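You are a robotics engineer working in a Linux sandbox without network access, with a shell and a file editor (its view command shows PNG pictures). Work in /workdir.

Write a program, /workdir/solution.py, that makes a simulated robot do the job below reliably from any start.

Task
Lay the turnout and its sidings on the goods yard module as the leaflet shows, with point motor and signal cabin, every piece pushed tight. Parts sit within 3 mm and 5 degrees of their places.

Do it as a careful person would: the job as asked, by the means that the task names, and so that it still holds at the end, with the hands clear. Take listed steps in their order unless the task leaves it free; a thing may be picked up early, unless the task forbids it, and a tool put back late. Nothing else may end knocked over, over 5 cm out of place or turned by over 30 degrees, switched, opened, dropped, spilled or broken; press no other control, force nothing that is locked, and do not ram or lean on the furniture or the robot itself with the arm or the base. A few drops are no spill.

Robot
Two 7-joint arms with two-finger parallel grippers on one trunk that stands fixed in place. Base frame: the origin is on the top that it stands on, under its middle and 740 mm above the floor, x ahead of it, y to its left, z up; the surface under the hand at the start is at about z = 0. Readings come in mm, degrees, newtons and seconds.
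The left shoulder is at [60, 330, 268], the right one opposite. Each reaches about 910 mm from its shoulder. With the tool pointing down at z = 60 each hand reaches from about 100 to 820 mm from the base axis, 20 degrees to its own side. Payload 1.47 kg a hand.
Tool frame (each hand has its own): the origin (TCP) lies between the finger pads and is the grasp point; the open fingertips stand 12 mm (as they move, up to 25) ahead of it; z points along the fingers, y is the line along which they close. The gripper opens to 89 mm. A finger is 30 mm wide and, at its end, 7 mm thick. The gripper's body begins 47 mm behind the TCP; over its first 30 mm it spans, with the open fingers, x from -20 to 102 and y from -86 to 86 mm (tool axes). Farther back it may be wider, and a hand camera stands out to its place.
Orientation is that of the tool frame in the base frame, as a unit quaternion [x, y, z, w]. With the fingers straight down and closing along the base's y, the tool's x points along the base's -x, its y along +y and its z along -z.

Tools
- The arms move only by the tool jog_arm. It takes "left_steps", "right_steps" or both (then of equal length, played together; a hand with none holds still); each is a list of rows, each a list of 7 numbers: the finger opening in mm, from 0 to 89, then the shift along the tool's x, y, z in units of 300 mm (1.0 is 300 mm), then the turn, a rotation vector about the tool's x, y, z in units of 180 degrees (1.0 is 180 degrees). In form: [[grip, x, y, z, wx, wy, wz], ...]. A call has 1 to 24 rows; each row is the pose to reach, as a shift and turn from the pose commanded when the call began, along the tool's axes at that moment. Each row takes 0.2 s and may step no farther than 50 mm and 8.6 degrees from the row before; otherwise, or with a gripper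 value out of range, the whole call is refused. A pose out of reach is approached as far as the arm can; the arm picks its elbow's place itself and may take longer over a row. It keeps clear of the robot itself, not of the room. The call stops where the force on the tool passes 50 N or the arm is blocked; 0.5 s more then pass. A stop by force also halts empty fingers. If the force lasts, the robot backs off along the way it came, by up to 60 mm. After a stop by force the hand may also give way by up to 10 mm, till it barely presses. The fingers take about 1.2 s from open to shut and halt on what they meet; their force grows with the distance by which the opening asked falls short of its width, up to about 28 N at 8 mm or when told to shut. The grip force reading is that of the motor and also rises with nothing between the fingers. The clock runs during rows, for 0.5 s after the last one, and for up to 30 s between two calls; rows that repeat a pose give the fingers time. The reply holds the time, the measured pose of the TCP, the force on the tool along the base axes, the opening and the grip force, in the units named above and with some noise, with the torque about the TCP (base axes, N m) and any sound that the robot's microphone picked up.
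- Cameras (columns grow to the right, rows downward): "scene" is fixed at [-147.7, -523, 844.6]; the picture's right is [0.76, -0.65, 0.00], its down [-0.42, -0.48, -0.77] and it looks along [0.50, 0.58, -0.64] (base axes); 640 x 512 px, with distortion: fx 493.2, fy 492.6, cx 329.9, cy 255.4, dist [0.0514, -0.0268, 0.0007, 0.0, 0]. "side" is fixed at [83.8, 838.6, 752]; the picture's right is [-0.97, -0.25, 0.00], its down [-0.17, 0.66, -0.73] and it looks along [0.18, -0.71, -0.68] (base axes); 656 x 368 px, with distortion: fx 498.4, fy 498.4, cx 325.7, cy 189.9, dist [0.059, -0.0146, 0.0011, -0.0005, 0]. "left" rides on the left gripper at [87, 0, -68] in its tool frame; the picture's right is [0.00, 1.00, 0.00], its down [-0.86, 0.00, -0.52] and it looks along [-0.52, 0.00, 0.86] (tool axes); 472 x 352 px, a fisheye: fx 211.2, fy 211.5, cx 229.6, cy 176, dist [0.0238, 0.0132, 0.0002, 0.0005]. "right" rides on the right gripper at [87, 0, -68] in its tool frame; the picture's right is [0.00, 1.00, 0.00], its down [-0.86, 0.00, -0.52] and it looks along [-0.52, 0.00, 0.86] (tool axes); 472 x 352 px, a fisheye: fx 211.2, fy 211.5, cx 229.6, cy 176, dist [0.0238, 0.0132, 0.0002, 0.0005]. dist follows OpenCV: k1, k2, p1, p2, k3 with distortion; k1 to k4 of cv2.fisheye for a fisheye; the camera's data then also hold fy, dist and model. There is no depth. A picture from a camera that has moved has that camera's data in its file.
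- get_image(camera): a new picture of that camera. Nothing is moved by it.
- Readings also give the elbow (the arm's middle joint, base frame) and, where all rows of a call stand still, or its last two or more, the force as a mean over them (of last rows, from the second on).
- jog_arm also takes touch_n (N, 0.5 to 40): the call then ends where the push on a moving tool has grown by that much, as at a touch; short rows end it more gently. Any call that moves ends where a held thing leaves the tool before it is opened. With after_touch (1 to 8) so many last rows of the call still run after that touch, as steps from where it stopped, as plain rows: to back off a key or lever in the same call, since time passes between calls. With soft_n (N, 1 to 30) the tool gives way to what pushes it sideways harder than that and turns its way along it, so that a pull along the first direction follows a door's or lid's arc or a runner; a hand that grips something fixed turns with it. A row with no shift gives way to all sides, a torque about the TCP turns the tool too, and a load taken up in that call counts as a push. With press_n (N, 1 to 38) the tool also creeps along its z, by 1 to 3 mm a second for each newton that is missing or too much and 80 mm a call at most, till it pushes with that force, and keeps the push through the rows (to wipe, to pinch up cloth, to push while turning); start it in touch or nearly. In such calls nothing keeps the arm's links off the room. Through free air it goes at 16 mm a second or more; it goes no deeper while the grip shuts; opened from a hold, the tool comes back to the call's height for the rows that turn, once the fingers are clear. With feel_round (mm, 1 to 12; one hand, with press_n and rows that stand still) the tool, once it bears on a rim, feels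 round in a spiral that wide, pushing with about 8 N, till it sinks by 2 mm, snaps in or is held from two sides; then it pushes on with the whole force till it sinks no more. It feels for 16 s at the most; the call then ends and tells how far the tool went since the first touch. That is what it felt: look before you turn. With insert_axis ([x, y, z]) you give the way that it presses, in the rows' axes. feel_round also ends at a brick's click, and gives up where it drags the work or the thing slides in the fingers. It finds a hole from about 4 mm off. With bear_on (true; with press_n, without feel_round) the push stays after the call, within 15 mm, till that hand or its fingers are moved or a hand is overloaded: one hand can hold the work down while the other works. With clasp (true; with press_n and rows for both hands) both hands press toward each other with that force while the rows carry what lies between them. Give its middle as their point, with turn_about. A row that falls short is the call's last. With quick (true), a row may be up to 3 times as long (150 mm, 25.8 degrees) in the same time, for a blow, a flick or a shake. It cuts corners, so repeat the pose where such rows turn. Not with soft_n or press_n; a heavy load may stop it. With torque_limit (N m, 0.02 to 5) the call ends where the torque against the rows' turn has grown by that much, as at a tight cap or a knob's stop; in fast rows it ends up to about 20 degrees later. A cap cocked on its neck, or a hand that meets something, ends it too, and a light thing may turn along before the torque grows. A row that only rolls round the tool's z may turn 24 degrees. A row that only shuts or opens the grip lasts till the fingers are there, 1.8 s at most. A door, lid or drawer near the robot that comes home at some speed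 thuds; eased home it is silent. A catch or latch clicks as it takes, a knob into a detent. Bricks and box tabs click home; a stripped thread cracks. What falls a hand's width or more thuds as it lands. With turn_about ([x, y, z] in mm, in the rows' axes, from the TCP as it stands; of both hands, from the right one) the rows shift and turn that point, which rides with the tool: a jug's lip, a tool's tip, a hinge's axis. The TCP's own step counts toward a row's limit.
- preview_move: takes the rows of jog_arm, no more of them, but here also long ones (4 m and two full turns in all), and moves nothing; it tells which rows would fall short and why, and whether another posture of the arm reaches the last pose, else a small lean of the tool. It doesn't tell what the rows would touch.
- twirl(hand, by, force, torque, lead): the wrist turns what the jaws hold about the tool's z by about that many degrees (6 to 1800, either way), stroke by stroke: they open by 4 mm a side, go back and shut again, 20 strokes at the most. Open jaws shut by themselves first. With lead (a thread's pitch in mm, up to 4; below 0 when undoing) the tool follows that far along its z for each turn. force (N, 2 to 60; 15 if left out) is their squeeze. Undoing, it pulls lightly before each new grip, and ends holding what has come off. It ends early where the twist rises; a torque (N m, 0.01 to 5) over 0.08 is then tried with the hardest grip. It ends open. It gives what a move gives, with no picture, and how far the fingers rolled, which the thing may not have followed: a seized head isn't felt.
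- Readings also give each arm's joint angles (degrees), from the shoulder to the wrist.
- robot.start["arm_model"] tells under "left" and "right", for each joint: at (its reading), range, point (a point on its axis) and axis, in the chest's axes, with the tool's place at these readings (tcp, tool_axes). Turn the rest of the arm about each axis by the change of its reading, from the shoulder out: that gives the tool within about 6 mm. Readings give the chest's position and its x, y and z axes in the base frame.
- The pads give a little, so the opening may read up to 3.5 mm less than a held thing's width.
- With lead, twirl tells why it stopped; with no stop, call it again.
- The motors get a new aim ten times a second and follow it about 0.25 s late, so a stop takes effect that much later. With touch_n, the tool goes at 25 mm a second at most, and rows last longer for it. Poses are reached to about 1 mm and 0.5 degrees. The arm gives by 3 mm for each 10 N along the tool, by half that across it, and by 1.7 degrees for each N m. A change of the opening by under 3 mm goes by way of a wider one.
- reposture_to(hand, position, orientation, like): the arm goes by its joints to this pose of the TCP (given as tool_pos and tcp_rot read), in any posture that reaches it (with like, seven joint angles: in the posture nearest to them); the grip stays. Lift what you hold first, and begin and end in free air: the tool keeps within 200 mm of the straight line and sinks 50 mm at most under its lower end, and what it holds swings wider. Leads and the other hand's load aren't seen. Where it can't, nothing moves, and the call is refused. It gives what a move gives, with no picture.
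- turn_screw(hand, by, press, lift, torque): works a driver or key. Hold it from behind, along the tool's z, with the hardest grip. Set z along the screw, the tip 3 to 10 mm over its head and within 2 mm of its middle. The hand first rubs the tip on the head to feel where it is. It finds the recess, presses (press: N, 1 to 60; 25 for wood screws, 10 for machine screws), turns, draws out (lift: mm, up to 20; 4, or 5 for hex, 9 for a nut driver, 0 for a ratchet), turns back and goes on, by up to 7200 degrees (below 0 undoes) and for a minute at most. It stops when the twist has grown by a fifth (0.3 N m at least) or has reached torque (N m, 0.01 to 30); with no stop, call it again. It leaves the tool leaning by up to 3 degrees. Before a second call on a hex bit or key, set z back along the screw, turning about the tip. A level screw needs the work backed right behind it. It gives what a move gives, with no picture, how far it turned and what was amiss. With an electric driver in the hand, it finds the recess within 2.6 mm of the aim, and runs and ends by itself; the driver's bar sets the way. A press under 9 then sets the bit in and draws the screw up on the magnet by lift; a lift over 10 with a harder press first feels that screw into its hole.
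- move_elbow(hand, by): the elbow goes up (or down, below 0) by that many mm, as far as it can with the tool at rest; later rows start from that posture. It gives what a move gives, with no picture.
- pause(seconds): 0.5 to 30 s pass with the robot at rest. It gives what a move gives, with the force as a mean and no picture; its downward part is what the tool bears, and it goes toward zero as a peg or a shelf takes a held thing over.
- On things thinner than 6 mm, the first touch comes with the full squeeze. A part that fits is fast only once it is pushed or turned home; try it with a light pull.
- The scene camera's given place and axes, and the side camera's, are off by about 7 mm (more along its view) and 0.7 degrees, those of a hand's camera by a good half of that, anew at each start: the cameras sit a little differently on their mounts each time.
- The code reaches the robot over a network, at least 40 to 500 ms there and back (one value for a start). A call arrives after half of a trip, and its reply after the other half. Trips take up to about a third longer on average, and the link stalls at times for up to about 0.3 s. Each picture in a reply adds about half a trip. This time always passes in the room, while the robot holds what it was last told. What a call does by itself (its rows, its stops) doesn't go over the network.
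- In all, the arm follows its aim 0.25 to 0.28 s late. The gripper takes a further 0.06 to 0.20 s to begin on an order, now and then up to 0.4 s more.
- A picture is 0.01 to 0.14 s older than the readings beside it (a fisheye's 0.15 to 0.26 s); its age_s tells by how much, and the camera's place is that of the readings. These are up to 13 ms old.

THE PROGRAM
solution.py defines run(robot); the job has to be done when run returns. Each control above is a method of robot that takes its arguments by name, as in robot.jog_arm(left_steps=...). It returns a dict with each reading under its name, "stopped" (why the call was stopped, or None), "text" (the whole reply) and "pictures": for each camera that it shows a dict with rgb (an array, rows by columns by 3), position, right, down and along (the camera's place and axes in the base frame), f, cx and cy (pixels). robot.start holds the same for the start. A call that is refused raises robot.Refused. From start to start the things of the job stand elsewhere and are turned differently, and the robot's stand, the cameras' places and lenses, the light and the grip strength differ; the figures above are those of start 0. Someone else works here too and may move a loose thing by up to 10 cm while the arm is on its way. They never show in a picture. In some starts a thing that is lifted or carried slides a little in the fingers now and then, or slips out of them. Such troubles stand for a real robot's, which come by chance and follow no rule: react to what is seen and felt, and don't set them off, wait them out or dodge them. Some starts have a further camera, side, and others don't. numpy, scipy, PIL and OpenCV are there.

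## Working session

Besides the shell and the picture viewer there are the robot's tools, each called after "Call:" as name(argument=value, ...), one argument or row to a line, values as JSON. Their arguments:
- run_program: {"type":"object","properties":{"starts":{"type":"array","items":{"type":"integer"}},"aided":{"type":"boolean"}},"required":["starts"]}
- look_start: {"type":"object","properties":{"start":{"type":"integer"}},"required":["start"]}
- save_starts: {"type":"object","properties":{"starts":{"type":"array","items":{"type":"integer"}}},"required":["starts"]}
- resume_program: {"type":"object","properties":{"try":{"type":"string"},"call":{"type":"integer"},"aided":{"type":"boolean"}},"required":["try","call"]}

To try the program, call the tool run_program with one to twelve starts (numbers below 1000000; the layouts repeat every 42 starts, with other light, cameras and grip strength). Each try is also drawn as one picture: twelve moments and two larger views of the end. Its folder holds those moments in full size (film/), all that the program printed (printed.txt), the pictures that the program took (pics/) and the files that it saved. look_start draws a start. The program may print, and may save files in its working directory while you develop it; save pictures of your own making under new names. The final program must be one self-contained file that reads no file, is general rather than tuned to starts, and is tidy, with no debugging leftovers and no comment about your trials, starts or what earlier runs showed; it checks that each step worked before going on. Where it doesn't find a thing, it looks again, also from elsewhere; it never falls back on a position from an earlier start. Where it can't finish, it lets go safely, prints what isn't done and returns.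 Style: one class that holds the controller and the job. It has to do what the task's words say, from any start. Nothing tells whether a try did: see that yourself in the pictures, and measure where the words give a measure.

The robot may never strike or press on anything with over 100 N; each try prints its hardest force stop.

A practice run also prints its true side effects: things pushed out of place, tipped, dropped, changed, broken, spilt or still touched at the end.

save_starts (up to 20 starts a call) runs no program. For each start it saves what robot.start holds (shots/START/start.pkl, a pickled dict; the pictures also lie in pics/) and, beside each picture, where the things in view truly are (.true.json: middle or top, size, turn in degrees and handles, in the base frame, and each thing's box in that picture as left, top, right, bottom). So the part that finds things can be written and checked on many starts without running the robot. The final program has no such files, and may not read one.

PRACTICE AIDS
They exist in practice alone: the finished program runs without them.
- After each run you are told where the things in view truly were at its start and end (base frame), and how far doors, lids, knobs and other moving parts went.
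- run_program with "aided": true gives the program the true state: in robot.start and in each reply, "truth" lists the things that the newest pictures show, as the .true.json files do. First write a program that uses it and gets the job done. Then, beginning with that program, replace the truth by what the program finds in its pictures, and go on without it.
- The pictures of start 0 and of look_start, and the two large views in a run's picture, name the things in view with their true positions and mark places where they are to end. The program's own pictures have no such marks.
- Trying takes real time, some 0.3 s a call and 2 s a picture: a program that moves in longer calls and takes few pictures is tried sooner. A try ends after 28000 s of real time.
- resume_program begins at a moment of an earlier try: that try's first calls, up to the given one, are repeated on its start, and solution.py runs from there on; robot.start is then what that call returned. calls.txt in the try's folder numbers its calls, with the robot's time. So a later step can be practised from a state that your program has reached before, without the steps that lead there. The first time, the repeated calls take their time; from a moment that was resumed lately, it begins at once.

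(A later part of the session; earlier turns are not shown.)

```bash
cd /workdir; ls; wc -l src/*; cat sm.sh lg.sh; ./sm.sh 031
```

```text
am1.py
ba.py
boardfit.py
build.py
cal6.py
calib.py
col.pkl
dev.py
ed.py
exp1.py
exp10.py
exp11.py
exp2.py
exp3.py
exp4.py
exp5.py
exp6.py
exp7.py
exp8.py
exp9.py
fitcol.py
fix.pkl
fix2.pkl
kin.py
l2.sh
lay.py
lg.sh
lib0.py
lib1.py
lib2.py
meas.py
mock.py
models.py
mont.py
off.py
pegs.py
pics
rp.py
runs
shots
show.py
sm.sh
solution.py
src
src_v1
src_v2
start0
t1.py
t10.py
t11.py
t12.py
t13.py
t14.py
t15.py
t16.py
t17.py
t18.py
t19.py
t2.py
t20.py
t21.py
t22.py
t3.py
t4.py
t5.py
t6.py
t7.py
t8.py
t9.py
tail.py
train.py
v
vis.py
x1.py
x2.py
x3.py
yard.py
  135 src/a_head.py
   83 src/b_models.py
  174 src/c_camera.py
   26 src/class.txt
   33 src/colours.txt
  237 src/d_find.py
  252 src/e_arm.py
  170 src/f_hold.py
  221 src/g_job.py
 1331 total
#!/bin/bash
# one line per try: sounds, troubles, number of pushes
for f in runs/$1_*/log.txt; do echo $(dirname $f | sed 's/.*start//'): $(grep -E "^==|heard|TROUBLE|touch_n': 1[05]|press_n|refused|OFFSETS|^cpu|REST|out of reach|^DRAG|GLIDEFAIL|^DROP" $f | sed -E "s/^== (...).*/|\1/; s/^DRAG.*/DRAG/; s/^DROP.*/DROP/; s/^REST \[-?0.0, -?0.0, 1.0\].*False/r/; s/^REST (\[[^]]*\]).* ([A-Z])[a-z]*$/R\1\2/; s/^TROUBLE (the )?(.{0,28}).*/T(\2)/; s/^ +(...) .*heard: ([a-z, ]+).*/\2/; s/.*press_n.*/FEEL/; s/.*touch_n': 15.*/P15/; s/.*touch_n.*stopped in.*/x/; s/.*out of reach.*/REACH/; /touch_n/d; s/ +!! refused.*/REF/; s/^cpu ([0-9]+)[.0-9]*/cpu \1/; s/snap/s/" | tr '\n' ' ' | sed 's/ \+/ /g; s/\[ /[/g'); done
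#!/bin/bash
# lg.sh run start from-pattern lines [all]
f=runs/$1_start$2/log.txt
if [ -z "$5" ]; then grep -E "^==|GRASP|heard|TROUBLE|touch_n': 1[08]|press_n|fit|HOLD|cpu|!!|FOUND|stopped" $f; else cat $f; fi | sed -E 's/\[ *-?[0-9]+( +-?[0-9]+){6}\]//; s/stopped in row/row/; s/  lies on the row.*//; s/ +/ /g; s/touch_n/t/' | cut -c1-200 | awk "/$3/{p=1} p" | head -$4
0: |fee DROP T(dropped the feeder) |fee R[-0.0, 0.0, -1.0]F DRAG FEEL R[-0.0, 0.0, -1.0]F DRAG T(found no grip on the feeder) |fee R[-0.0, 0.0, -1.0]F DRAG T(found no grip on the feeder) |fee R[-0.0, 0.0, -1.0]F DRAG T(found no grip on the feeder) |fee R[-0.0, 0.0, -1.0]F DRAG T(found no grip on the feeder) |fee R[-0.0, 0.0, -1.0]F DRAG T(found no grip on the feeder) |fee R[-0.0, 0.0, -1.0]F DRAG T(found no grip on the feeder) cpu 1295 465
13: |fee DROP T(dropped the feeder) |fee R[-0.0, 0.0, -1.0]F DRAG FEEL R[-0.0, 0.0, -1.0]F DRAG FEEL R[-0.0, 0.0, -1.0]F DRAG FEEL R[0.11, 0.04, -0.99]F DRAG FEEL R[-0.0, 0.0, -1.0]F T(found no grip on the feeder) |fee R[-0.0, 0.0, -1.0]F DRAG FEEL R[-0.0, 0.0, -1.0]F DRAG FEEL R[-0.0, 0.0, -1.0]F DRAG FEEL R[-0.0, 0.0, -1.0]F DRAG FEEL R[-0.0, 0.0, -1.0]F T(found no grip on the feeder) |fee R[-0.0, 0.0, -1.0]F DRAG FEEL R[-0.0, 0.0, -1.0]F DRAG FEEL R[-0.0, 0.0, -1.0]F DRAG FEEL R[-0.0, 0.0, -1.0]F DRAG FEEL R[-0.0, 0.0, -1.0]F T(found no grip on the feeder) |fee R[-0.0, 0.0, -1.0]F DRAG FEEL R[-0.0, 0.0, -1.0]F DRAG FEEL R[-0.0, 0.0, -1.0]F DRAG FEEL R[-0.0, 0.0, -1.0]F DRAG FEEL R[-0.0, 0.0, -1.0]F T(found no grip on the feeder) |fee R[-0.0, 0.0, -1.0]F DRAG FEEL thud, thud r T(something else was taken for) cpu 2641 485
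18: |fee REACH T(fingers did not get down to ) |fee r REACH T(fingers did not get down to ) |fee r DROP T(dropped the feeder) |fee R[-1.0, 0.0, 0.0]F R[-1.0, 0.0, 0.0]F R[-1.0, 0.0, 0.0]F R[-1.0, 0.0, 0.0]F R[-1.0, 0.0, 0.0]F T(found no grip on the feeder) |fee R[-1.0, 0.0, 0.0]F R[-1.0, 0.0, 0.0]F R[-1.0, 0.0, 0.0]F R[-1.0, 0.0, 0.0]F R[-1.0, 0.0, 0.0]F T(found no grip on the feeder) |fee R[-1.0, 0.0, 0.0]F R[-1.0, 0.0, 0.0]F R[-1.0, 0.0, 0.0]F R[-1.0, 0.0, 0.0]F R[-1.0, 0.0, 0.0]F T(found no grip on the feeder) |fee R[-1.0, 0.0, 0.0]F R[-1.0, 0.0, 0.0]F R[-1.0, 0.0, 0.0]F R[-1.0, 0.0, 0.0]F R[-1.0, 0.0, 0.0]F T(found no grip on the feeder) cpu 1918 489
23: |fee REF REACH T(found no way to the feeder) |fee r DROP T(dropped the feeder) |fee R[-0.0, 0.0, -1.0]F DRAG T(found no grip on the feeder) |fee R[-0.0, 0.0, -1.0]F DRAG T(found no grip on the feeder) |fee R[-0.0, 0.0, -1.0]F DRAG T(found no grip on the feeder) |fee R[-0.0, 0.0, -1.0]F DRAG T(found no grip on the feeder) |fee R[-0.0, 0.0, -1.0]F DRAG T(found no grip on the feeder) cpu 890 461
```

```bash
cd /workdir; cat src/a_head.py src/colours.txt src/class.txt src/b_models.py
```

```text
"""Lays the goods yard module with the left arm: six track pieces, point motor, signal cabin.

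Lengths are in mm, angles in degrees, poses are 4 x 4 matrices in the robot's base frame.
The board's frame has its origin under its middle, x towards its far edge and y towards its
fixed stub. Each part's own frame has these same axes once the part is in its place; a track
piece has its origin under the middle of the end that carries the pins.
"""
import itertools
from types import SimpleNamespace

import cv2
import numpy as np
from scipy.optimize import least_squares
from scipy.spatial import cKDTree
from scipy.spatial.transform import Rotation

# The leaflet's steps in order, each with the part's place on the board.
PLACES = {
    'feeder': (16, 240.5),
    'turnout': (16, 176.5),
    'level crossing': (16, -61.5),
    'red buffer stop': (16, -117.5),
    'curve': (-11.1, -61.5),
    'concrete buffer stop': (-28, -201.5),
    'point motor': (49, 160.7),
    'signal cabin': (-32, 205.1),
}
LAST_CHECKS = ['red buffer stop', 'concrete buffer stop', 'point motor', 'signal cabin']
TRACK_LENGTH = {'stub': 44, 'feeder': 64, 'turnout': 238, 'level crossing': 56,
                'red buffer stop': 46, 'curve': 140, 'concrete buffer stop': 46}
TRACK_HEIGHT = 17
BRANCH_SLOPE = 1 / 6
PIN_LENGTH = 7
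BOARD = np.array([62, 285, 12])  # half width, half length, thickness
SCREWS = [(x, y, 12.2) for x in (-52, 52) for y in (-275, 275)]
PEGS = [(x, y + side, 14.3) for x, y in (PLACES['point motor'], PLACES['signal cabin'])
        for side in (-11, 11)]
STUB = (16, 284.5, 12)
VOXEL = 0.5

#COLOURS
MATERIALS = list(COLOURS)
TELLTALES = ['brass', 'green', 'red', 'yellow', 'rod']  # small, so they count threefold
FLOOR = 3  # a colour fit below this tells nothing

# The height map covers this corner and so many cells of 1 mm.
MAP_CORNER, MAP_SIZE = np.array([[-200, -500], [950, 1500]])
MARGINS = (1, 3, 6, 12)  # a pose's clearance is the number of these that it keeps sideways
CLUTTER_HEIGHT = 65  # taken for the things that are not of this job
POST_RADIUS = 64  # of the arms' feet and the trunk's pole
POST_BERTH = 74  # nearer to a post than this, the robot may decline to move
IDLE_ARM_RADIUS = 140
FINGERS_DOWN = np.diag([-1., 1., -1., 1.])
# Palm, camera and wrist as pairs of corners in the tool's frame.
HAND_BOXES = [((-37, -38, -150), (37, 38, -47)), ((30, -25, -100), (104, 25, -47)),
              ((-50, -50, -250), (50, 50, -150))]
CLEARANCE = 12  # under the hand and its load on their way
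HOVER = 60
RUN_UP = 26
ATTEMPTS = 7
TIP_HEIGHTS = (2.5, 6.5, 9.5)  # of the fingertips over the ground, from a deep to a shallow grip
# How a part may lie: upright, on either side, on either end, upside down.
RESTS = [(0, 0, 0), (0, 90, 0), (0, -90, 0), (90, 0, 0), (-90, 0, 0), (0, 180, 0)]
LEANS = (0, 15, -15, 30, -30, 45, 60)
BOARD_STANDS = [(-270, -90), (-250, 170), (225, 170), (215, 100), (245, -90), (195, -40)]  # y, yaw


class Trouble(Exception):
    """A step did not go as planned."""


def pose_of(shift=(0, 0, 0), turn=(0, 0, 0)):
    """Pose, or stack of poses, from a shift and a rotation vector."""
    shift, turn = np.broadcast_arrays(np.asarray(shift, float), np.asarray(turn, float))
    pose = np.zeros(shift.shape[:-1] + (4, 4))
    rotation = Rotation.from_rotvec(np.radians(turn).reshape(-1, 3)).as_matrix()
    pose[..., :3, :3] = rotation.reshape(shift.shape + (3,))
    pose[..., :3, 3], pose[..., 3, 3] = shift, 1
    return pose


def frame_of(axes, origin):
    return pose_of(origin, turn_of(np.transpose(axes)))


def turn_of(pose):
    return Rotation.from_matrix(pose[..., :3, :3]).as_rotvec(degrees=True)


def yawed(angle):
    return pose_of(turn=np.multiply.outer(angle, (0, 0, 1)))


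def raised(pose, height):
    return pose_of(np.multiply.outer(height, (0, 0, 1))) @ pose


def upward(pose):
    """That one of the pose's axes, or their opposites, which points up the most."""
    return max([*pose[:3, :3].T, *-pose[:3, :3].T], key=lambda axis: axis[2])


def pointing(yaw, lean):
    """A tool turned about the vertical and leant so that its camera rises."""
    return yawed(yaw) @ pose_of(turn=np.multiply.outer(lean, (0, 1, 0))) @ FINGERS_DOWN


def apply(pose, points):
    return np.atleast_2d(points) @ np.swapaxes(pose[..., :3, :3], -1, -2) + pose[..., None, :3, 3]


def length(vectors):
    return np.linalg.norm(vectors, axis=-1)


def distance(first, second):
    """How far two poses are apart, counting a degree as a millimetre."""
    change = np.linalg.inv(first) @ second
    return np.hypot(length(change[:3, 3]), length(turn_of(change)))


def grid(*axes):
    return np.stack(np.meshgrid(*axes, indexing='ij'), -1)


def fill(box, spacing):
    """Points all over a box that is given by two corners."""
    axes = [np.linspace(low, high, int(abs(high - low) / spacing) + 2) for low, high in zip(*box)]
    return grid(*axes).reshape(-1, 3)


def disc(radius):
    return cv2.getStructuringElement(cv2.MORPH_ELLIPSE, (2 * radius + 1,) * 2)


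# Shades of each material: share, mean and spread of log brightness, red against blue and green
# against both, all relative to the bare table.
COLOURS = {
    'table': [(0.6, (-0.20, 0.02, -0.003), (0.16, 0.04, 0.012)),
              (0.4, (-0.02, -0.01, -0.002), (0.06, 0.02, 0.012))],
    'board': [(0.3, (-0.14, -0.18, -0.044), (0.11, 0.02, 0.012)),
              (0.7, (0.02, -0.18, -0.043), (0.05, 0.02, 0.012))],
    'block': [(1, (-0.73, 0.13, 0.017), (0.23, 0.10, 0.023))],
    'plywood': [(0.7, (-0.03, 0.10, 0.005), (0.09, 0.03, 0.012)),
                (0.3, (-0.40, 0.13, 0.012), (0.23, 0.06, 0.02))],
    'underside': [(0.6, (-0.22, 0.19, 0.005), (0.12, 0.03, 0.012)),
                  (0.4, (-0.73, 0.17, 0.017), (0.23, 0.10, 0.023))],
    'track': [(0.6, (-0.86, -0.10, -0.030), (0.27, 0.09, 0.025)),
              (0.4, (-0.49, -0.26, -0.062), (0.23, 0.05, 0.012))],
    'brass': [(1, (-0.34, 0.24, 0.061), (0.24, 0.13, 0.038))],
    'green': [(1, (-0.58, -0.41, 0.252), (0.36, 0.17, 0.154))],
    'deck': [(1, (-0.11, -0.17, -0.039), (0.15, 0.05, 0.012))],
    'red': [(1, (-1.04, 0.43, -0.374), (0.35, 0.16, 0.102))],
    'yellow': [(1, (-0.19, 0.43, 0.146), (0.28, 0.21, 0.076))],
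    'concrete': [(1, (-0.11, -0.30, -0.064), (0.18, 0.08, 0.017))],
    'black': [(1, (-1.09, -0.10, -0.061), (0.41, 0.16, 0.052))],
    'copper': [(1, (-0.66, 0.54, -0.107), (0.30, 0.21, 0.027))],
    'steel': [(1, (-0.04, -0.30, -0.071), (0.35, 0.06, 0.012))],
    'rod': [(1, (-0.20, -0.21, -0.053), (0.24, 0.09, 0.019))],
    'roof': [(0.8, (-0.63, -0.48, -0.096), (0.08, 0.05, 0.012)),
             (0.2, (-1.00, -0.33, -0.045), (0.13, 0.07, 0.025))],
    'cream': [(0.8, (-0.33, -0.09, -0.020), (0.18, 0.05, 0.015)),
              (0.2, (0.10, -0.22, -0.035), (0.12, 0.04, 0.012))],
    'brick': [(0.7, (-1.36, 0.41, -0.165), (0.27, 0.18, 0.081)),
              (0.3, (-0.78, 0.33, -0.240), (0.18, 0.12, 0.050))],
    'window': [(0.8, (-0.90, -0.07, -0.022), (0.26, 0.15, 0.030)),
               (0.2, (-0.68, -0.30, -0.045), (0.18, 0.07, 0.015))],
}
class YardBuilder:
    """Finds the board and the parts with the left hand's camera and fits the parts in order."""

    def __init__(self, robot):
        self.robot, self.readings = robot, robot.start
        self.aim, self.opening = self.tool(), 89
        self.held, self.failures = None, []
        self.snaps = self.pops = 0

        self.lens = robot.start['pictures']['left']
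        camera = frame_of([self.lens[axis] for axis in ('right', 'down', 'along')], self.lens['position'])
        self.mount = np.linalg.inv(self.tool()) @ camera

        chest = frame_of(robot.start['chest axes'], robot.start['chest position'])
        arm = {key: np.array(value) for key, value in robot.start['arm_model']['left'].items()}
        self.arm = SimpleNamespace(at=arm['at'], range=arm['range'], points=apply(chest, arm['point']),
                                   axes=arm['axis'] / length(arm['axis'])[:, None] @ chest[:3, :3].T,
                                   tool=chest @ frame_of(arm['tool_axes'], arm['tcp']))
        other_shoulder = robot.start['arm_model']['right']['point'][0]
        self.posts = np.vstack([self.arm.points[0], apply(chest, [(0, 0, 0), other_shoulder])])
        self.posts[:, 2] = 0

        self.parts = {name: self.model(name) for name in ['stub', *PLACES]}
        self.board = self.table_tint = self.clutter = None
        self.ground = self.room = self.heights = None

    # ---------------------------------------------------------------- models of the parts

    @staticmethod
    def track_middle(name, run):
        """Sideways offset of the turnout's branch, or of the curve, so far from the pins."""
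        if name == 'turnout':
            return -np.interp(run, [0, 30, 64, 104, 144, 238], [0, 0.6, 2.8, 6.2, 12, 27.2])
        if name == 'curve':
            return -BRANCH_SLOPE * (run - np.maximum(run - 66, 0) ** 2 / 148)
        return 0 * run

    def carve(self, name):
        """The part as a block of voxels that hold their material, and that block's corner."""
        size = TRACK_LENGTH.get(name, 22)
        corner = np.array([-41, -size - 2, -1])
        axes = [np.arange(low + VOXEL / 2, high, VOXEL) for low, high in zip(corner, (16, 24, 47))]
        x, y, z = np.meshgrid(*axes, indexing='ij', sparse=True)
        voxels = np.zeros([len(axis) for axis in axes], np.uint8)

        def paint(material, where):
            voxels[np.broadcast_to(where, voxels.shape)] = MATERIALS.index(material)

        def span(value, low, high):
            return (value > low) & (value < high)

        if name == 'point motor':
            paint('black', (abs(x) < 7) & (abs(y) < 21) & span(z, 0, 14))
            paint('copper', (np.hypot(x, z - 14) < 4) & span(abs(y), 4.5, 17.5))
            paint('rod', span(x, -20, 0) & (abs(y) < 0.5) & span(z, 15, 16))
            paint('steel', (abs(x) < 7) & (abs(y) < 2) & span(z, 14, 17))
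        elif name == 'signal cabin':
            walls = (abs(x) < 12) & (abs(y) < 20)
            panes = (x < -11) & (abs(y) < 18.5) & (abs(abs(y) % 6.3 - 3.15) < 2.4)
            panes = panes | (abs(y) > 19) & (span(x, -10, -5) | span(x, -3.5, 1.5))
            door = (x < -11) & span(y, 8, 14)
            paint('brick', walls & span(z, 0, 18))
            paint('cream', walls & span(z, 19, 36))
            paint('window', walls & (span(z, 18, 19) | panes & span(z, 26, 34.5)
                                     | door & span(z, 0, 13)))
            eaves = np.minimum(14 - abs(x), 22 - abs(y))
            paint('roof', (eaves > 0) & span(z, 36, 37 + eaves * 8 / 14))
        else:
            near = self.track_middle(name, -y)
            far = near if name == 'curve' else 0 * y
            run = -y - BRANCH_SLOPE * x if name == 'curve' else -y
            body = (run > 0) & (-y < size)
            across = np.minimum(abs(x - near), abs(x - far))
            rails = (abs(abs(x - near) - 5) < 0.5) | (abs(abs(x - far) - 5) < 0.5)
            paint('block', body & span(x, near - 11, far + 11) & span(z, 0, 14.5))
            paint('track', body & (z > 14) & ((across < 8.5) & (z < 15.5) | rails & (z < TRACK_HEIGHT)))
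            if name != 'stub':
                radius = np.minimum(1.8, run + PIN_LENGTH + 1.2)
                paint('brass', span(run, -PIN_LENGTH, 0) & (np.hypot(across - 6.5, z - 7) < radius))
            if name == 'feeder':
                paint('green', span(x, 7, 11) & span(run, 25, 39) & span(z, 14.5, 19.5))
            elif name == 'level crossing':
                paint('deck', (abs(x) < 10.5) & span(run, 15, 41) & span(z, 14.5, 17))
            elif name == 'red buffer stop':
                paint('red', (abs(x) < 9) & span(run, 26, 29.5) & span(z, 21, 26.5))
            elif name == 'concrete buffer stop':
                paint('concrete', (abs(x) < 8.5) & span(run, 31, 44) & span(z, 14.5, 28))
                paint('yellow', (abs(x) < 9) & span(run, 28.5, 31) & span(z, 20.5, 25.5))
        return voxels, corner

    def model(self, name):
        """The part's surface as patches of three sizes; a row is place, area vector, material."""
        voxels, corner = self.carve(name)
        skins = {1: [], 2: [], 7: []}
        for axis, sign in itertools.product(range(3), (1, -1)):
            faces = np.argwhere((voxels > 0) & (np.roll(voxels, -sign, axis) == 0))
            normal = sign * np.eye(3)[axis]
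            places, material = corner + (faces + 0.5 + normal / 2) * VOXEL, voxels[tuple(faces.T)]
            for cell, rows in skins.items():
                key = ((places - corner) // cell).astype(int) @ [1 << 24, 1 << 15, 1 << 6] + material
                _, first, patch, count = np.unique(key, True, True, True)
                middles = np.stack([np.bincount(patch, value) / count for value in places.T], 1)
                rows.append(np.c_[middles, np.outer(count * VOXEL ** 2, normal), material[first]])
        fine, medium, coarse = (np.vstack(rows) for rows in skins.values())
        solid = corner + (np.argwhere(voxels) + 0.5) * VOXEL
        return SimpleNamespace(name=name, voxels=voxels, corner=corner, fine=fine, medium=medium,
                               coarse=coarse, middle=solid.mean(0), long=np.ptp(solid[:, 1]) > 100,
                               pose=None, views=[], perched=False, snapped=False, seated=False)
```

```bash
cd /workdir; cat src/c_camera.py src/d_find.py
```

```text
    # ---------------------------------------------------------------- the hand's camera

    def pixels(self, points):
        """Where points given in the camera's frame appear in its fisheye picture."""
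        radius = np.hypot(points[..., 0], points[..., 1]) + 1e-6
        angle = np.arctan2(radius, points[..., 2])
        square, (k1, k2, k3, k4) = angle * angle, map(float, self.lens['dist'])
        scale = angle * (1 + square * (k1 + square * (k2 + square * (k3 + square * k4)))) / radius
        return np.stack([points[..., 0] * scale * self.lens['f'] + self.lens['cx'],
                         points[..., 1] * scale * self.lens['fy'] + self.lens['cy']], -1)

    def project(self, view, points):
        camera = view.tool @ self.mount
        return self.pixels((points - camera[:3, 3]) @ camera[:3, :3])

    def eye(self, view):
        return (view.tool @ self.mount)[:3, 3]

    def sample(self, view, image, points):
        """The image's values at a two-dimensional array of points in the room."""
        where = self.project(view, points).astype(np.float32)
        return cv2.remap(image, where, None, cv2.INTER_LINEAR)

    def make_view(self, rgb, tool, opening):
        """A picture as brightness and two tints, with the hand's state when it was taken."""
        red, green, blue = np.log(rgb.astype(np.float32) + 8).transpose(2, 0, 1)
        colour = np.dstack([green, red - blue, green - (red + blue) / 2])
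        view = SimpleNamespace(tool=tool, opening=opening, colour=colour, odds=None)
        self.mark_clear(view)
        return view

    def mark_clear(self, view):
        """Marks the pixels that show neither the robot nor the rim of the lens."""
        rows, columns = np.indices(view.colour.shape[:2])
        down = (rows - self.lens['cy']) / self.lens['f']
        right = (columns - self.lens['cx']) / self.lens['f']
        clear = ((np.hypot(down, right) < 1) & (down < 0.55)).astype(np.uint8)
        bodies = [apply(view.tool, fill(box, 8)) for box in self.finger_boxes(view.opening)]
        rings = yawed(np.arange(0, 360, 15))[:, None, :3, 0] * POST_RADIUS + grid([0], [0], [0, 60, 120])[0]
        bodies += [rings.reshape(-1, 3) + post for post in self.posts]
        for body in bodies:
            points = apply(np.linalg.inv(view.tool @ self.mount), body)
            if (points[:, 2] > 0).any():
                outline = cv2.convexHull(self.pixels(points[points[:, 2] > 0]).astype(np.int32))
                cv2.fillConvexPoly(clear, outline, 0)
        view.clear = cv2.erode(clear, disc(2), borderValue=0).astype(np.float32)

    def relative_colour(self, view):
        """The picture with the table's tint and the local light level taken out."""
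        colour = view.colour - np.float32([0, *self.table_tint])
        light, tint, green = cv2.resize(colour, None, fx=0.25, fy=0.25,
                                        interpolation=cv2.INTER_AREA).transpose(2, 0, 1)
        ground = (abs(tint + 0.08) < 0.17) & (abs(green + 0.02) < 0.06) & (view.clear[::4, ::4] > 0)
        level = overall = np.percentile(light[ground] if ground.any() else light, 65)
        for _ in range(3):
            weight = (ground & (light > level - 0.22)).astype(np.float32)
            level = ((cv2.GaussianBlur(weight * light, (0, 0), 6) + 0.01 * overall)
                     / (cv2.GaussianBlur(weight, (0, 0), 6) + 0.01))
        colour[..., 0] -= cv2.resize(level, colour.shape[1::-1])
        return colour

    def material_odds(self, view):
        """For each material and pixel, the log odds of that material against bare ground.

        The first layer instead holds the odds of anything at all but bare ground.
        """
        if view.odds is None:
            colour = self.relative_colour(view)
            fit = []
            for shades in COLOURS.values():
                fit.append(sum(share / np.prod(spread) / (
                    1 + (((colour - np.float32(mean)) / np.float32(spread)) ** 2).sum(-1) / 6) ** 4.5
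                    for share, mean, spread in shades))
            top = grid(np.linspace(-1, 1, 130), np.linspace(-1, 1, 600), [1]).reshape(-1, 3) * BOARD
            on_board = self.silhouette(view, apply(self.board, top))
            on_board = np.clip(cv2.blur(on_board, (5, 5)), 0.002, 0.998)
            ground = on_board * fit[1] + (1 - on_board) * fit[0]
            fit[0] = np.full_like(ground, 60)
            view.odds = np.log((np.float32(fit) + FLOOR) / np.float32(ground + FLOOR)).clip(-3, 3)
            view.odds[[MATERIALS.index(material) for material in TELLTALES]] *= 3
        return view.odds

    def silhouette(self, view, points):
        mask = np.zeros(view.clear.shape, np.float32)
        column, row = np.round(self.project(view, points)).astype(int).T
        inside = (row >= 0) & (row < mask.shape[0]) & (column >= 0) & (column < mask.shape[1])
        mask[row[inside], column[inside]] = 1
        return cv2.morphologyEx(mask, cv2.MORPH_CLOSE, np.ones((5, 5), np.uint8))

    def find_spot(self, view, point, sign, reach):
        """Pixel of a brass peg (sign 1) or a bluish screw (sign -1) near a point, or None."""
        steps = np.arange(-reach - 8, reach + 8.1, 0.5)
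        offsets = grid(steps, steps, [0])[:, :, 0]
        ray = point - self.eye(view)
        if -ray[2] < 0.72 * length(ray) or self.sample(view, view.clear, point + offsets).min() < 1:
            return None
        tint = sign * self.sample(view, view.colour, point + offsets)[..., 1]
        tint = cv2.GaussianBlur(tint, (0, 0), 2)
        ring = disc(14) - np.pad(disc(11), 3)
        contrast = (tint - cv2.dilate(tint, ring)) * (length(offsets) <= reach)
        peak = np.unravel_index(contrast.argmax(), contrast.shape)
        if contrast[peak] < 0.03:
            return None
        distance = length(offsets - offsets[peak])
        tint -= np.median(tint[(distance > 5.5) & (distance < 7)])
        weight = np.clip(tint / tint[peak] - 0.25, 0, 0.4) * (distance < 5.5)
        return self.project(view, point + np.tensordot(weight, offsets) / weight.sum())

    def find_table_tint(self, views):
        patch = grid(np.arange(130, 300, 3), np.arange(-100, 350, 3), [0])[:, :, 0]
        self.table_tint = np.median(np.vstack([
            self.sample(view, view.colour, patch)[self.sample(view, view.clear, patch) == 1]
            for view in views]), 0)[1:]

    def find_board(self, views):
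        """Rough pose of the board, from a rectangle of its colour seen from above."""
        plan = grid(np.arange(150, 650, 2), np.arange(-450, 950, 2), [BOARD[2]])[:, :, 0]
        total = weights = 1e-3
        for view in views:
            tint = cv2.GaussianBlur(view.colour, (0, 0), 1)[..., 1:] - self.table_tint
            alike = np.exp(-(((tint - COLOURS['board'][0][1][1:]) / (0.07, 0.04)) ** 2).sum(-1))
            rays = plan - self.eye(view)
            weight = self.sample(view, view.clear, plan) * (rays[..., 2] / length(rays)) ** 6
            total, weights = total + weight * self.sample(view, alike, plan), weights + weight
        evidence = np.float32(total / weights - 0.5) * (weights > 0.02)
        around = grid(np.arange(-190, 191, 2), np.arange(-310, 311, 2), [0])[:, :, 0]
        fits = []
        for yaw in np.arange(-20, 20.1, 0.5):
            outside = (abs(around @ yawed(yaw)[:3, :3]) - BOARD)[..., :2].max(-1)
            kernel = np.float32(np.clip(-outside, -1, 1) * (outside < 10))
            match = cv2.filter2D(evidence, -1, kernel / abs(kernel).sum(),
                                 borderType=cv2.BORDER_CONSTANT)
            fits.append((2 * match.max(), *plan.reshape(-1, 3)[match.argmax(), :2], yaw))
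        quality, x, y, yaw = max(fits)
        self.board = pose_of((x, y, 0), (0, 0, yaw))
        return quality > 0.5

    def calibrate(self, views):
        """Fits the board's pose and the camera's mount together to the screws and pegs."""
        marks, board, mount = np.array(SCREWS + PEGS), self.board, self.mount

        def misses(change):
            self.mount = mount @ pose_of(change[:3], change[3:6])
            self.board = board @ pose_of((*change[6:8], 0), (0, 0, change[8]))
            places = apply(self.board, marks)
            errors = [self.project(view, places[mark]) - pixel for view, mark, pixel in sightings]
            return np.concatenate(errors + [change[:3] / 20, change[3:6] / 2, change[6:] / 100])

        change = np.zeros(9)
        for reach in (11, 5, 3):
            sightings = [(view, mark, self.find_spot(view, place, 1 if mark >= len(SCREWS) else -1, reach))
                         for view in views for mark, place in enumerate(apply(self.board, marks))]
            sightings = [sighting for sighting in sightings if sighting[2] is not None]
            change = least_squares(misses, change, loss='soft_l1', f_scale=0.3).x
            errors = misses(change)
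        for view in views:
            self.mark_clear(view)
        return len(sightings) >= 24 and np.median(abs(errors)) < 0.5

    @staticmethod
    def fingertip(opening):
        """How far the fingertips stand ahead of the TCP; their links swing as they close."""
        return np.sqrt(55 ** 2 - (opening / 2 - 9) ** 2) - 29.7

    def finger_boxes(self, opening):
        """Pad, rib, link and knuckle of both fingers as pairs of corners in the tool's frame."""
        tip, inner = self.fingertip(opening), opening / 2
        return [((-half, side * near, tip - top), (half, side * far, tip - bottom))
                for half, near, far, bottom, top in ((15, inner, inner + 7.5, 0, 38),
                                                     (9, inner + 7, inner + 13.5, 8, 38),
                                                     (16, inner + 2, inner + 22, 38, 53),
                                                     (18, inner + 4, inner + 40, 51, 75))
                for side in (1, -1)]

    # ---------------------------------------------------------------- finding the parts

    def others(self, part):
        """Points all over the known parts but this one."""
        return np.vstack([apply(other.pose, other.fine[:, :3]) for other in self.parts.values()
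                          if other is not part and other.pose is not None] + [np.zeros((0, 3))])

    def unexplained(self, view, part):
        """Mask of the pixels that show neither the robot nor another known part."""
        return view.clear * (1 - cv2.dilate(self.silhouette(view, self.others(part)), disc(1)))

    def evidence(self, view, part):
        """The view's material odds where the part may show.

        A perched part also shows over other parts; there the odds are taken against these.
        """
        odds = self.material_odds(view)
        if not part.perched:
            return odds * self.unexplained(view, part)
        rival = np.zeros_like(view.clear)
        for other in self.parts.values():
            if other is not part and other.pose is not None:
                shape = cv2.dilate(self.silhouette(view, apply(other.pose, other.fine[:, :3])), disc(1))
                rival = np.maximum(rival, shape * odds[np.unique(other.coarse[:, 6]).astype(int)].max(0))
        return (odds - rival) * view.clear

    @staticmethod
    def lit(patches, pose):
        """The patches in their colours for this pose: a block's sides are pale if they face up."""
        patches, block = patches.copy(), patches[:, 6] == MATERIALS.index('block')
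        upturned = patches[:, 3:6] @ pose[2, :3] > 0.35 * length(patches[:, 3:6])
        patches[block & upturned & (patches[:, 5] == 0), 6] = MATERIALS.index('plywood')
        patches[block & (patches[:, 5] < 0), 6] = MATERIALS.index('underside')
        return patches

    def visible(self, part, patches, pose, view):
        """Those patches that face the camera and are not hidden by the part itself."""
        rays = apply(np.linalg.inv(pose), self.eye(view)) - patches[:, :3]
        facing = (rays * patches[:, 3:6]).sum(1) > 0
        patches, rays = patches[facing], rays[facing] / length(rays[facing])[:, None]
        start = patches[:, :3] + 0.3 * np.sign(patches[:, 3:6]) - part.corner
        cells = (start + np.arange(0.5, 30, 0.8)[:, None, None] * rays) // VOXEL
        cells = np.clip(cells.astype(int), 0, np.array(part.voxels.shape) - 1)
        return self.lit(patches[~part.voxels[tuple(cells.T)].any(1)], pose)

    def settle(self, part, poses, terrain):
        """The poses raised or lowered till the part just touches a height map, if one is given."""
        if terrain is None:
            return poses
        points = apply(poses, part.coarse[::3 if part.long else 1, :3])
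        return raised(poses, (terrain[self.cells_of(points)] - points[..., 2]).max(-1))

    def support(self, view, odds, patches, poses):
        """Summed odds under the patches for each pose, and the pixels that they cover."""
        into_camera = np.float32(np.linalg.inv(view.tool @ self.mount) @ poses)
        patches = np.float32(patches)
        places = apply(into_camera, patches[:, :3])
        areas = patches[:, 3:6] @ np.swapaxes(into_camera[:, :3, :3], 1, 2)
        covered = np.maximum(-np.einsum('ijk,ijk->ij', places, areas), 0)
        covered *= self.lens['f'] ** 2 / np.einsum('ijk,ijk->ij', places, places) ** 1.5
        where = self.pixels(places)
        height, width = view.clear.shape
        where = np.float32(np.clip(where, 0, (width - 1, height - 1)))
        counted = covered * cv2.remap(view.clear, where, None, cv2.INTER_NEAREST)
        where[..., 1] += height * patches[:, 6]
        found = cv2.remap(odds.reshape(-1, width), where, None, cv2.INTER_LINEAR)
        return (covered * found).sum(1), counted.sum(1)

    def refine(self, part, pose, sights, spread, terrain=None, rough=False):
        """Best pose near a guess, given pairs of a view and its evidence.

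        spread tells how far the part may be shifted along and turned about the base's axes.
        """
        free, mean = np.flatnonzero(spread), np.zeros(6)
        covariance = np.diag(np.square(spread, dtype=float)[free])
        pivot = pose_of(apply(pose, part.middle)[0])
        random = np.random.default_rng(0)

        def moved(change):
            change = pivot @ pose_of(change[..., :3], change[..., 3:]) @ np.linalg.inv(pivot)
            return self.settle(part, change @ pose, terrain)

        def score(poses):
            return np.sum([self.support(view, odds, patches, poses)
                           for (view, odds), patches in zip(sights, shown)], 0)

        for skin in [part.coarse] if rough else [part.medium, part.medium if part.long else part.fine]:
            shown = [self.visible(part, skin, moved(mean), view) for view, _ in sights]
            for _ in range(3 + 2 * len(free)):
                steps = np.zeros((6 * len(free), 6))
                steps[:, free] = random.multivariate_normal(0 * free, covariance, len(steps))
                steps = np.vstack([steps, -steps])
                doubt = (5 if rough else 40) * length((mean + steps)[:, free] / np.take(spread, free)) ** 2
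                best = steps[np.argsort(doubt - score(moved(mean + steps))[0])[:2 * len(free)]]
                mean += best.mean(0)
                covariance = 0.55 * covariance + 0.45 * best[:, free].T @ best[:, free] / len(best)
        (total, _), pixels = score(np.array([moved(mean), pose]))
        return SimpleNamespace(pose=moved(mean), score=total, quality=total / (pixels.max() + 50))

    def occupied(self, views, points, unseen=0):
        """For a two-dimensional array of points, the share of views that show no bare ground there."""
        votes, weights = np.zeros((2, *points.shape[:2]))
        for view in views:
            rays = points - self.eye(view)
            weight = self.sample(view, view.clear, points) * (rays[..., 2] / length(rays)) ** 4
            taken = cv2.blur(np.float32(self.material_odds(view)[0] > 0), (3, 3))
            votes += weight * self.sample(view, taken, points)
            weights += weight
        return np.float32((votes + 0.02 * unseen) / (weights + 0.02))

    def has_gone(self, part, views):
        """Whether the views show bare ground where a loose part was."""
        if part.seated or part.pose is None:
            return False
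        points = apply(part.pose, part.coarse[:, :3])[None]
        return any(self.occupied([view], points, unseen=1).mean() < 0.4 for view in views)

    def on_ground(self, points):
        """The points of the table or the board under these."""
        on_board = (abs(apply(np.linalg.inv(self.board), points)) < BOARD)[..., :2].all(-1)
        return np.concatenate([points[..., :2], BOARD[2] * on_board[..., None]], -1)

    def resting(self, part, turn=(0, 0, 0)):
        """The part, turned so, lying on the ground with its middle over the origin."""
        pose = pose_of(turn=turn) @ pose_of(-part.middle)
        return raised(pose, -apply(pose, part.medium[:, :3])[:, 2].min())

    def crowding(self, view, part, pose):
        """How much of a ring around the part shows anything but ground and known parts."""
        shape = self.silhouette(view, apply(pose, part.fine[:, :3]))
        ring = (cv2.dilate(shape, disc(6)) > cv2.dilate(shape, disc(2))) & (view.clear > 0)
        strange = self.material_odds(view)[0] * self.unexplained(view, part) > 0.5
        return strange[ring].sum() / (ring.sum() + 1)

    def search(self, part, views, cells, blobs, rest, terrain=None):
        """Best fit of the part with its middle on one of the cells, which lie in numbered blobs.

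        Given a terrain, the part is settled on it and may lean.
        """
        sights = [(view, self.evidence(view, part)) for view in views]
        ranks = length(cells[:, None] - [self.eye(view) for view in views]).argsort(1).argsort(1)
        turned = yawed(np.arange(0, 360, 6 if part.long else 15)) @ rest
        poses = np.array([self.settle(part, cell @ turned, terrain) for cell in pose_of(cells)])
        lean = 0 if terrain is None else 15
        patches = self.lit(part.coarse[part.coarse[:, 3:6] @ rest[2, :3] > -1], rest)
        patches = patches[length(patches[:, 3:6]) > 6][::3 if part.long else 1]
        sums = np.zeros((2, *poses.shape[:2]))
        for (view, odds), rank in zip(sights, ranks.T):
            near = np.flatnonzero(rank < 3)
            for batch in (near[first:first + 20] for first in range(0, len(near), 20)):
                found = self.support(view, odds, patches, poses[batch].reshape(-1, 4, 4))
                sums[:, batch] += np.reshape(found, (2, -1, len(turned)))
        quality, fits = sums[0] / (sums[1] + 50), []
        while len(fits) < 5 and quality.max() > (fits[0].quality - 1 if fits else -np.inf):
            cell, yaw = np.unravel_index(quality.argmax(), quality.shape)
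            near = [sight for sight, rank in zip(sights, ranks[cell]) if rank < 3]
            blob = np.flatnonzero(blobs == blobs[cell])
            yaws = yaw - np.arange(0, len(turned), len(turned) // (2 if part.long else 4))
            fit = max((self.refine(part, poses[blob[quality[blob, yaw].argmax()], yaw], near,
                                   (5, 5, 0, lean, lean, 6), terrain, rough=True) for yaw in yaws),
                      key=lambda fit: fit.quality)
            fit.quality -= 4 * np.mean([self.crowding(view, part, fit.pose) for view, _ in near])
            fit.quality -= 0.7 * (self.room[self.cells_of(cells[cell])] == CLUTTER_HEIGHT)
            fits = sorted(fits + [fit], key=lambda fit: -fit.quality)
            quality[blob] = -np.inf
        return fits[0]

    def find_parts(self, views):
        """Finds the loose parts in a survey, surest first, and maps the other things about."""
        plan = self.on_ground(grid(np.arange(-10, 540, 3), np.arange(-330, 900, 3), [0])[:, :, 0])
        taken = cv2.blur(self.occupied(views, plan + (0, 0, 8)), (3, 3))
        across, along, _ = np.moveaxis(apply(np.linalg.inv(self.board), plan), -1, 0)
        taken[across > BOARD[0] - 5] = 0
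        last_seen = {name: part.pose for name, part in self.parts.items()}
        for part in self.parts.values():
            part.pose, part.perched = part.pose if part.seated else None, False
        for names in (['turnout'], ['curve'], PLACES, PLACES, PLACES):
            free = np.uint8((taken > 0.5) & (self.gap_to_parts(plan) > 4))
            depth = cv2.distanceTransform(free, cv2.DIST_L2, 3)
            ridge = (depth > cv2.dilate(depth, disc(2)) - 0.5) & (depth > 0) & (depth < 10)
            ridge &= abs(along) < 400
            blobs = cv2.connectedComponents(free)[1][ridge]
            fits = [(self.search(part, views, plan[ridge], blobs, self.resting(part)), part)
                    for part in map(self.parts.get, names) if part.pose is None and ridge.any()]
            for fit, part in sorted(fits, key=lambda pair: -pair[0].quality):
                if fit.quality > 1.3 and self.gap_to_parts(apply(fit.pose, part.middle))[0] > 5:
                    part.pose = fit.pose
        for part in self.parts.values():
            if part.pose is None:
                near = last_seen[part.name] is None or length(
                    (plan - apply(last_seen[part.name], part.middle))[..., :2]) < 130
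                self.find_fallen(part, views, plan, taken * near * (along < BOARD[1]))
        self.clutter = plan[(taken > 0.65) & (self.gap_to_parts(plan) > 12)]
        self.map_room()

    def find_fallen(self, part, views, plan, taken):
        """Looks for a part that has fallen over, or onto the others, about the unexplained spots."""
        free = np.uint8((taken > 0.2) & (self.gap_to_parts(plan) > 4))
        cells = plan[::2, ::2][cv2.dilate(free, disc(3))[::2, ::2] > 0]
        part.perched, terrain = True, self.with_parts(self.ground, part)
        fits = [self.search(part, views, cells, cells[:, :2] // 40 @ (1000, 1),
                            self.resting(part, rest), terrain) for rest in RESTS if len(cells)]
        fit = max(fits, key=lambda fit: fit.quality, default=None)
        if fit and fit.quality > 0.6:
            part.pose = fit.pose

    def gap_to_parts(self, points, but=None):
        """How far each point is from the nearest known part, seen from above."""
        return cKDTree(self.others(but)[:, :2]).query(points[..., :2], distance_upper_bound=20)[0]

    def sight(self, part, views, flips=(0,)):
        """Brings the part's pose up to date from close views; it has to be about where it was."""
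        sights = [(view, self.evidence(view, part)) for view in views]
        centre = part.pose @ pose_of(part.middle)
        turns = pose_of(turn=np.outer(flips, upward(part.pose) @ centre[:3, :3]))
        fit = max((self.refine(part, guess, sights, (3, 3, 0, 0, 0, 3))
                   for guess in centre @ turns @ pose_of(-part.middle)), key=lambda fit: fit.score)
        if fit.quality < 0.8:
            raise Trouble(f'the {part.name} is not where it was')
        part.pose, part.views = fit.pose, views

    def find_rest(self, part, views):
        """Tells from close views on which of its sides the part lies, and whether it leans."""
        part.perched = (self.gap_to_parts(apply(part.pose, part.coarse[:, :3]), part) < 1).mean() > 0.15
        sights = [(view, self.evidence(view, part)) for view in views]
        steps, terrain = np.arange(-12, 13, 4), self.with_parts(self.ground, part)
        cells = self.on_ground(apply(part.pose, part.middle) + grid(steps, steps, [0]).reshape(-1, 3))
        uneven = np.ptp(terrain[self.cells_of(apply(part.pose, part.coarse[:, :3]))]) > 5
        flat, leaning = [], []
        for rest in RESTS[::5] if part.long else RESTS:
            query = part, views, cells, np.zeros(len(cells)), self.resting(part, rest)
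            flat.append(self.refine(part, self.search(*query).pose, sights, (3, 3, 0, 0, 0, 3)))
            rough, lean = (self.search(*query, terrain), 10) if uneven else (flat[-1], 4)
            leaning.append(self.refine(part, rough.pose, sights, (3, 3, 0, lean, lean, 3), terrain))
        flat[0].score *= 1.03
        flat, leaning = (max(fits, key=lambda fit: fit.score) for fits in (flat, leaning))
        part.pose = (leaning if leaning.score > 1.07 * flat.score else flat).pose
```

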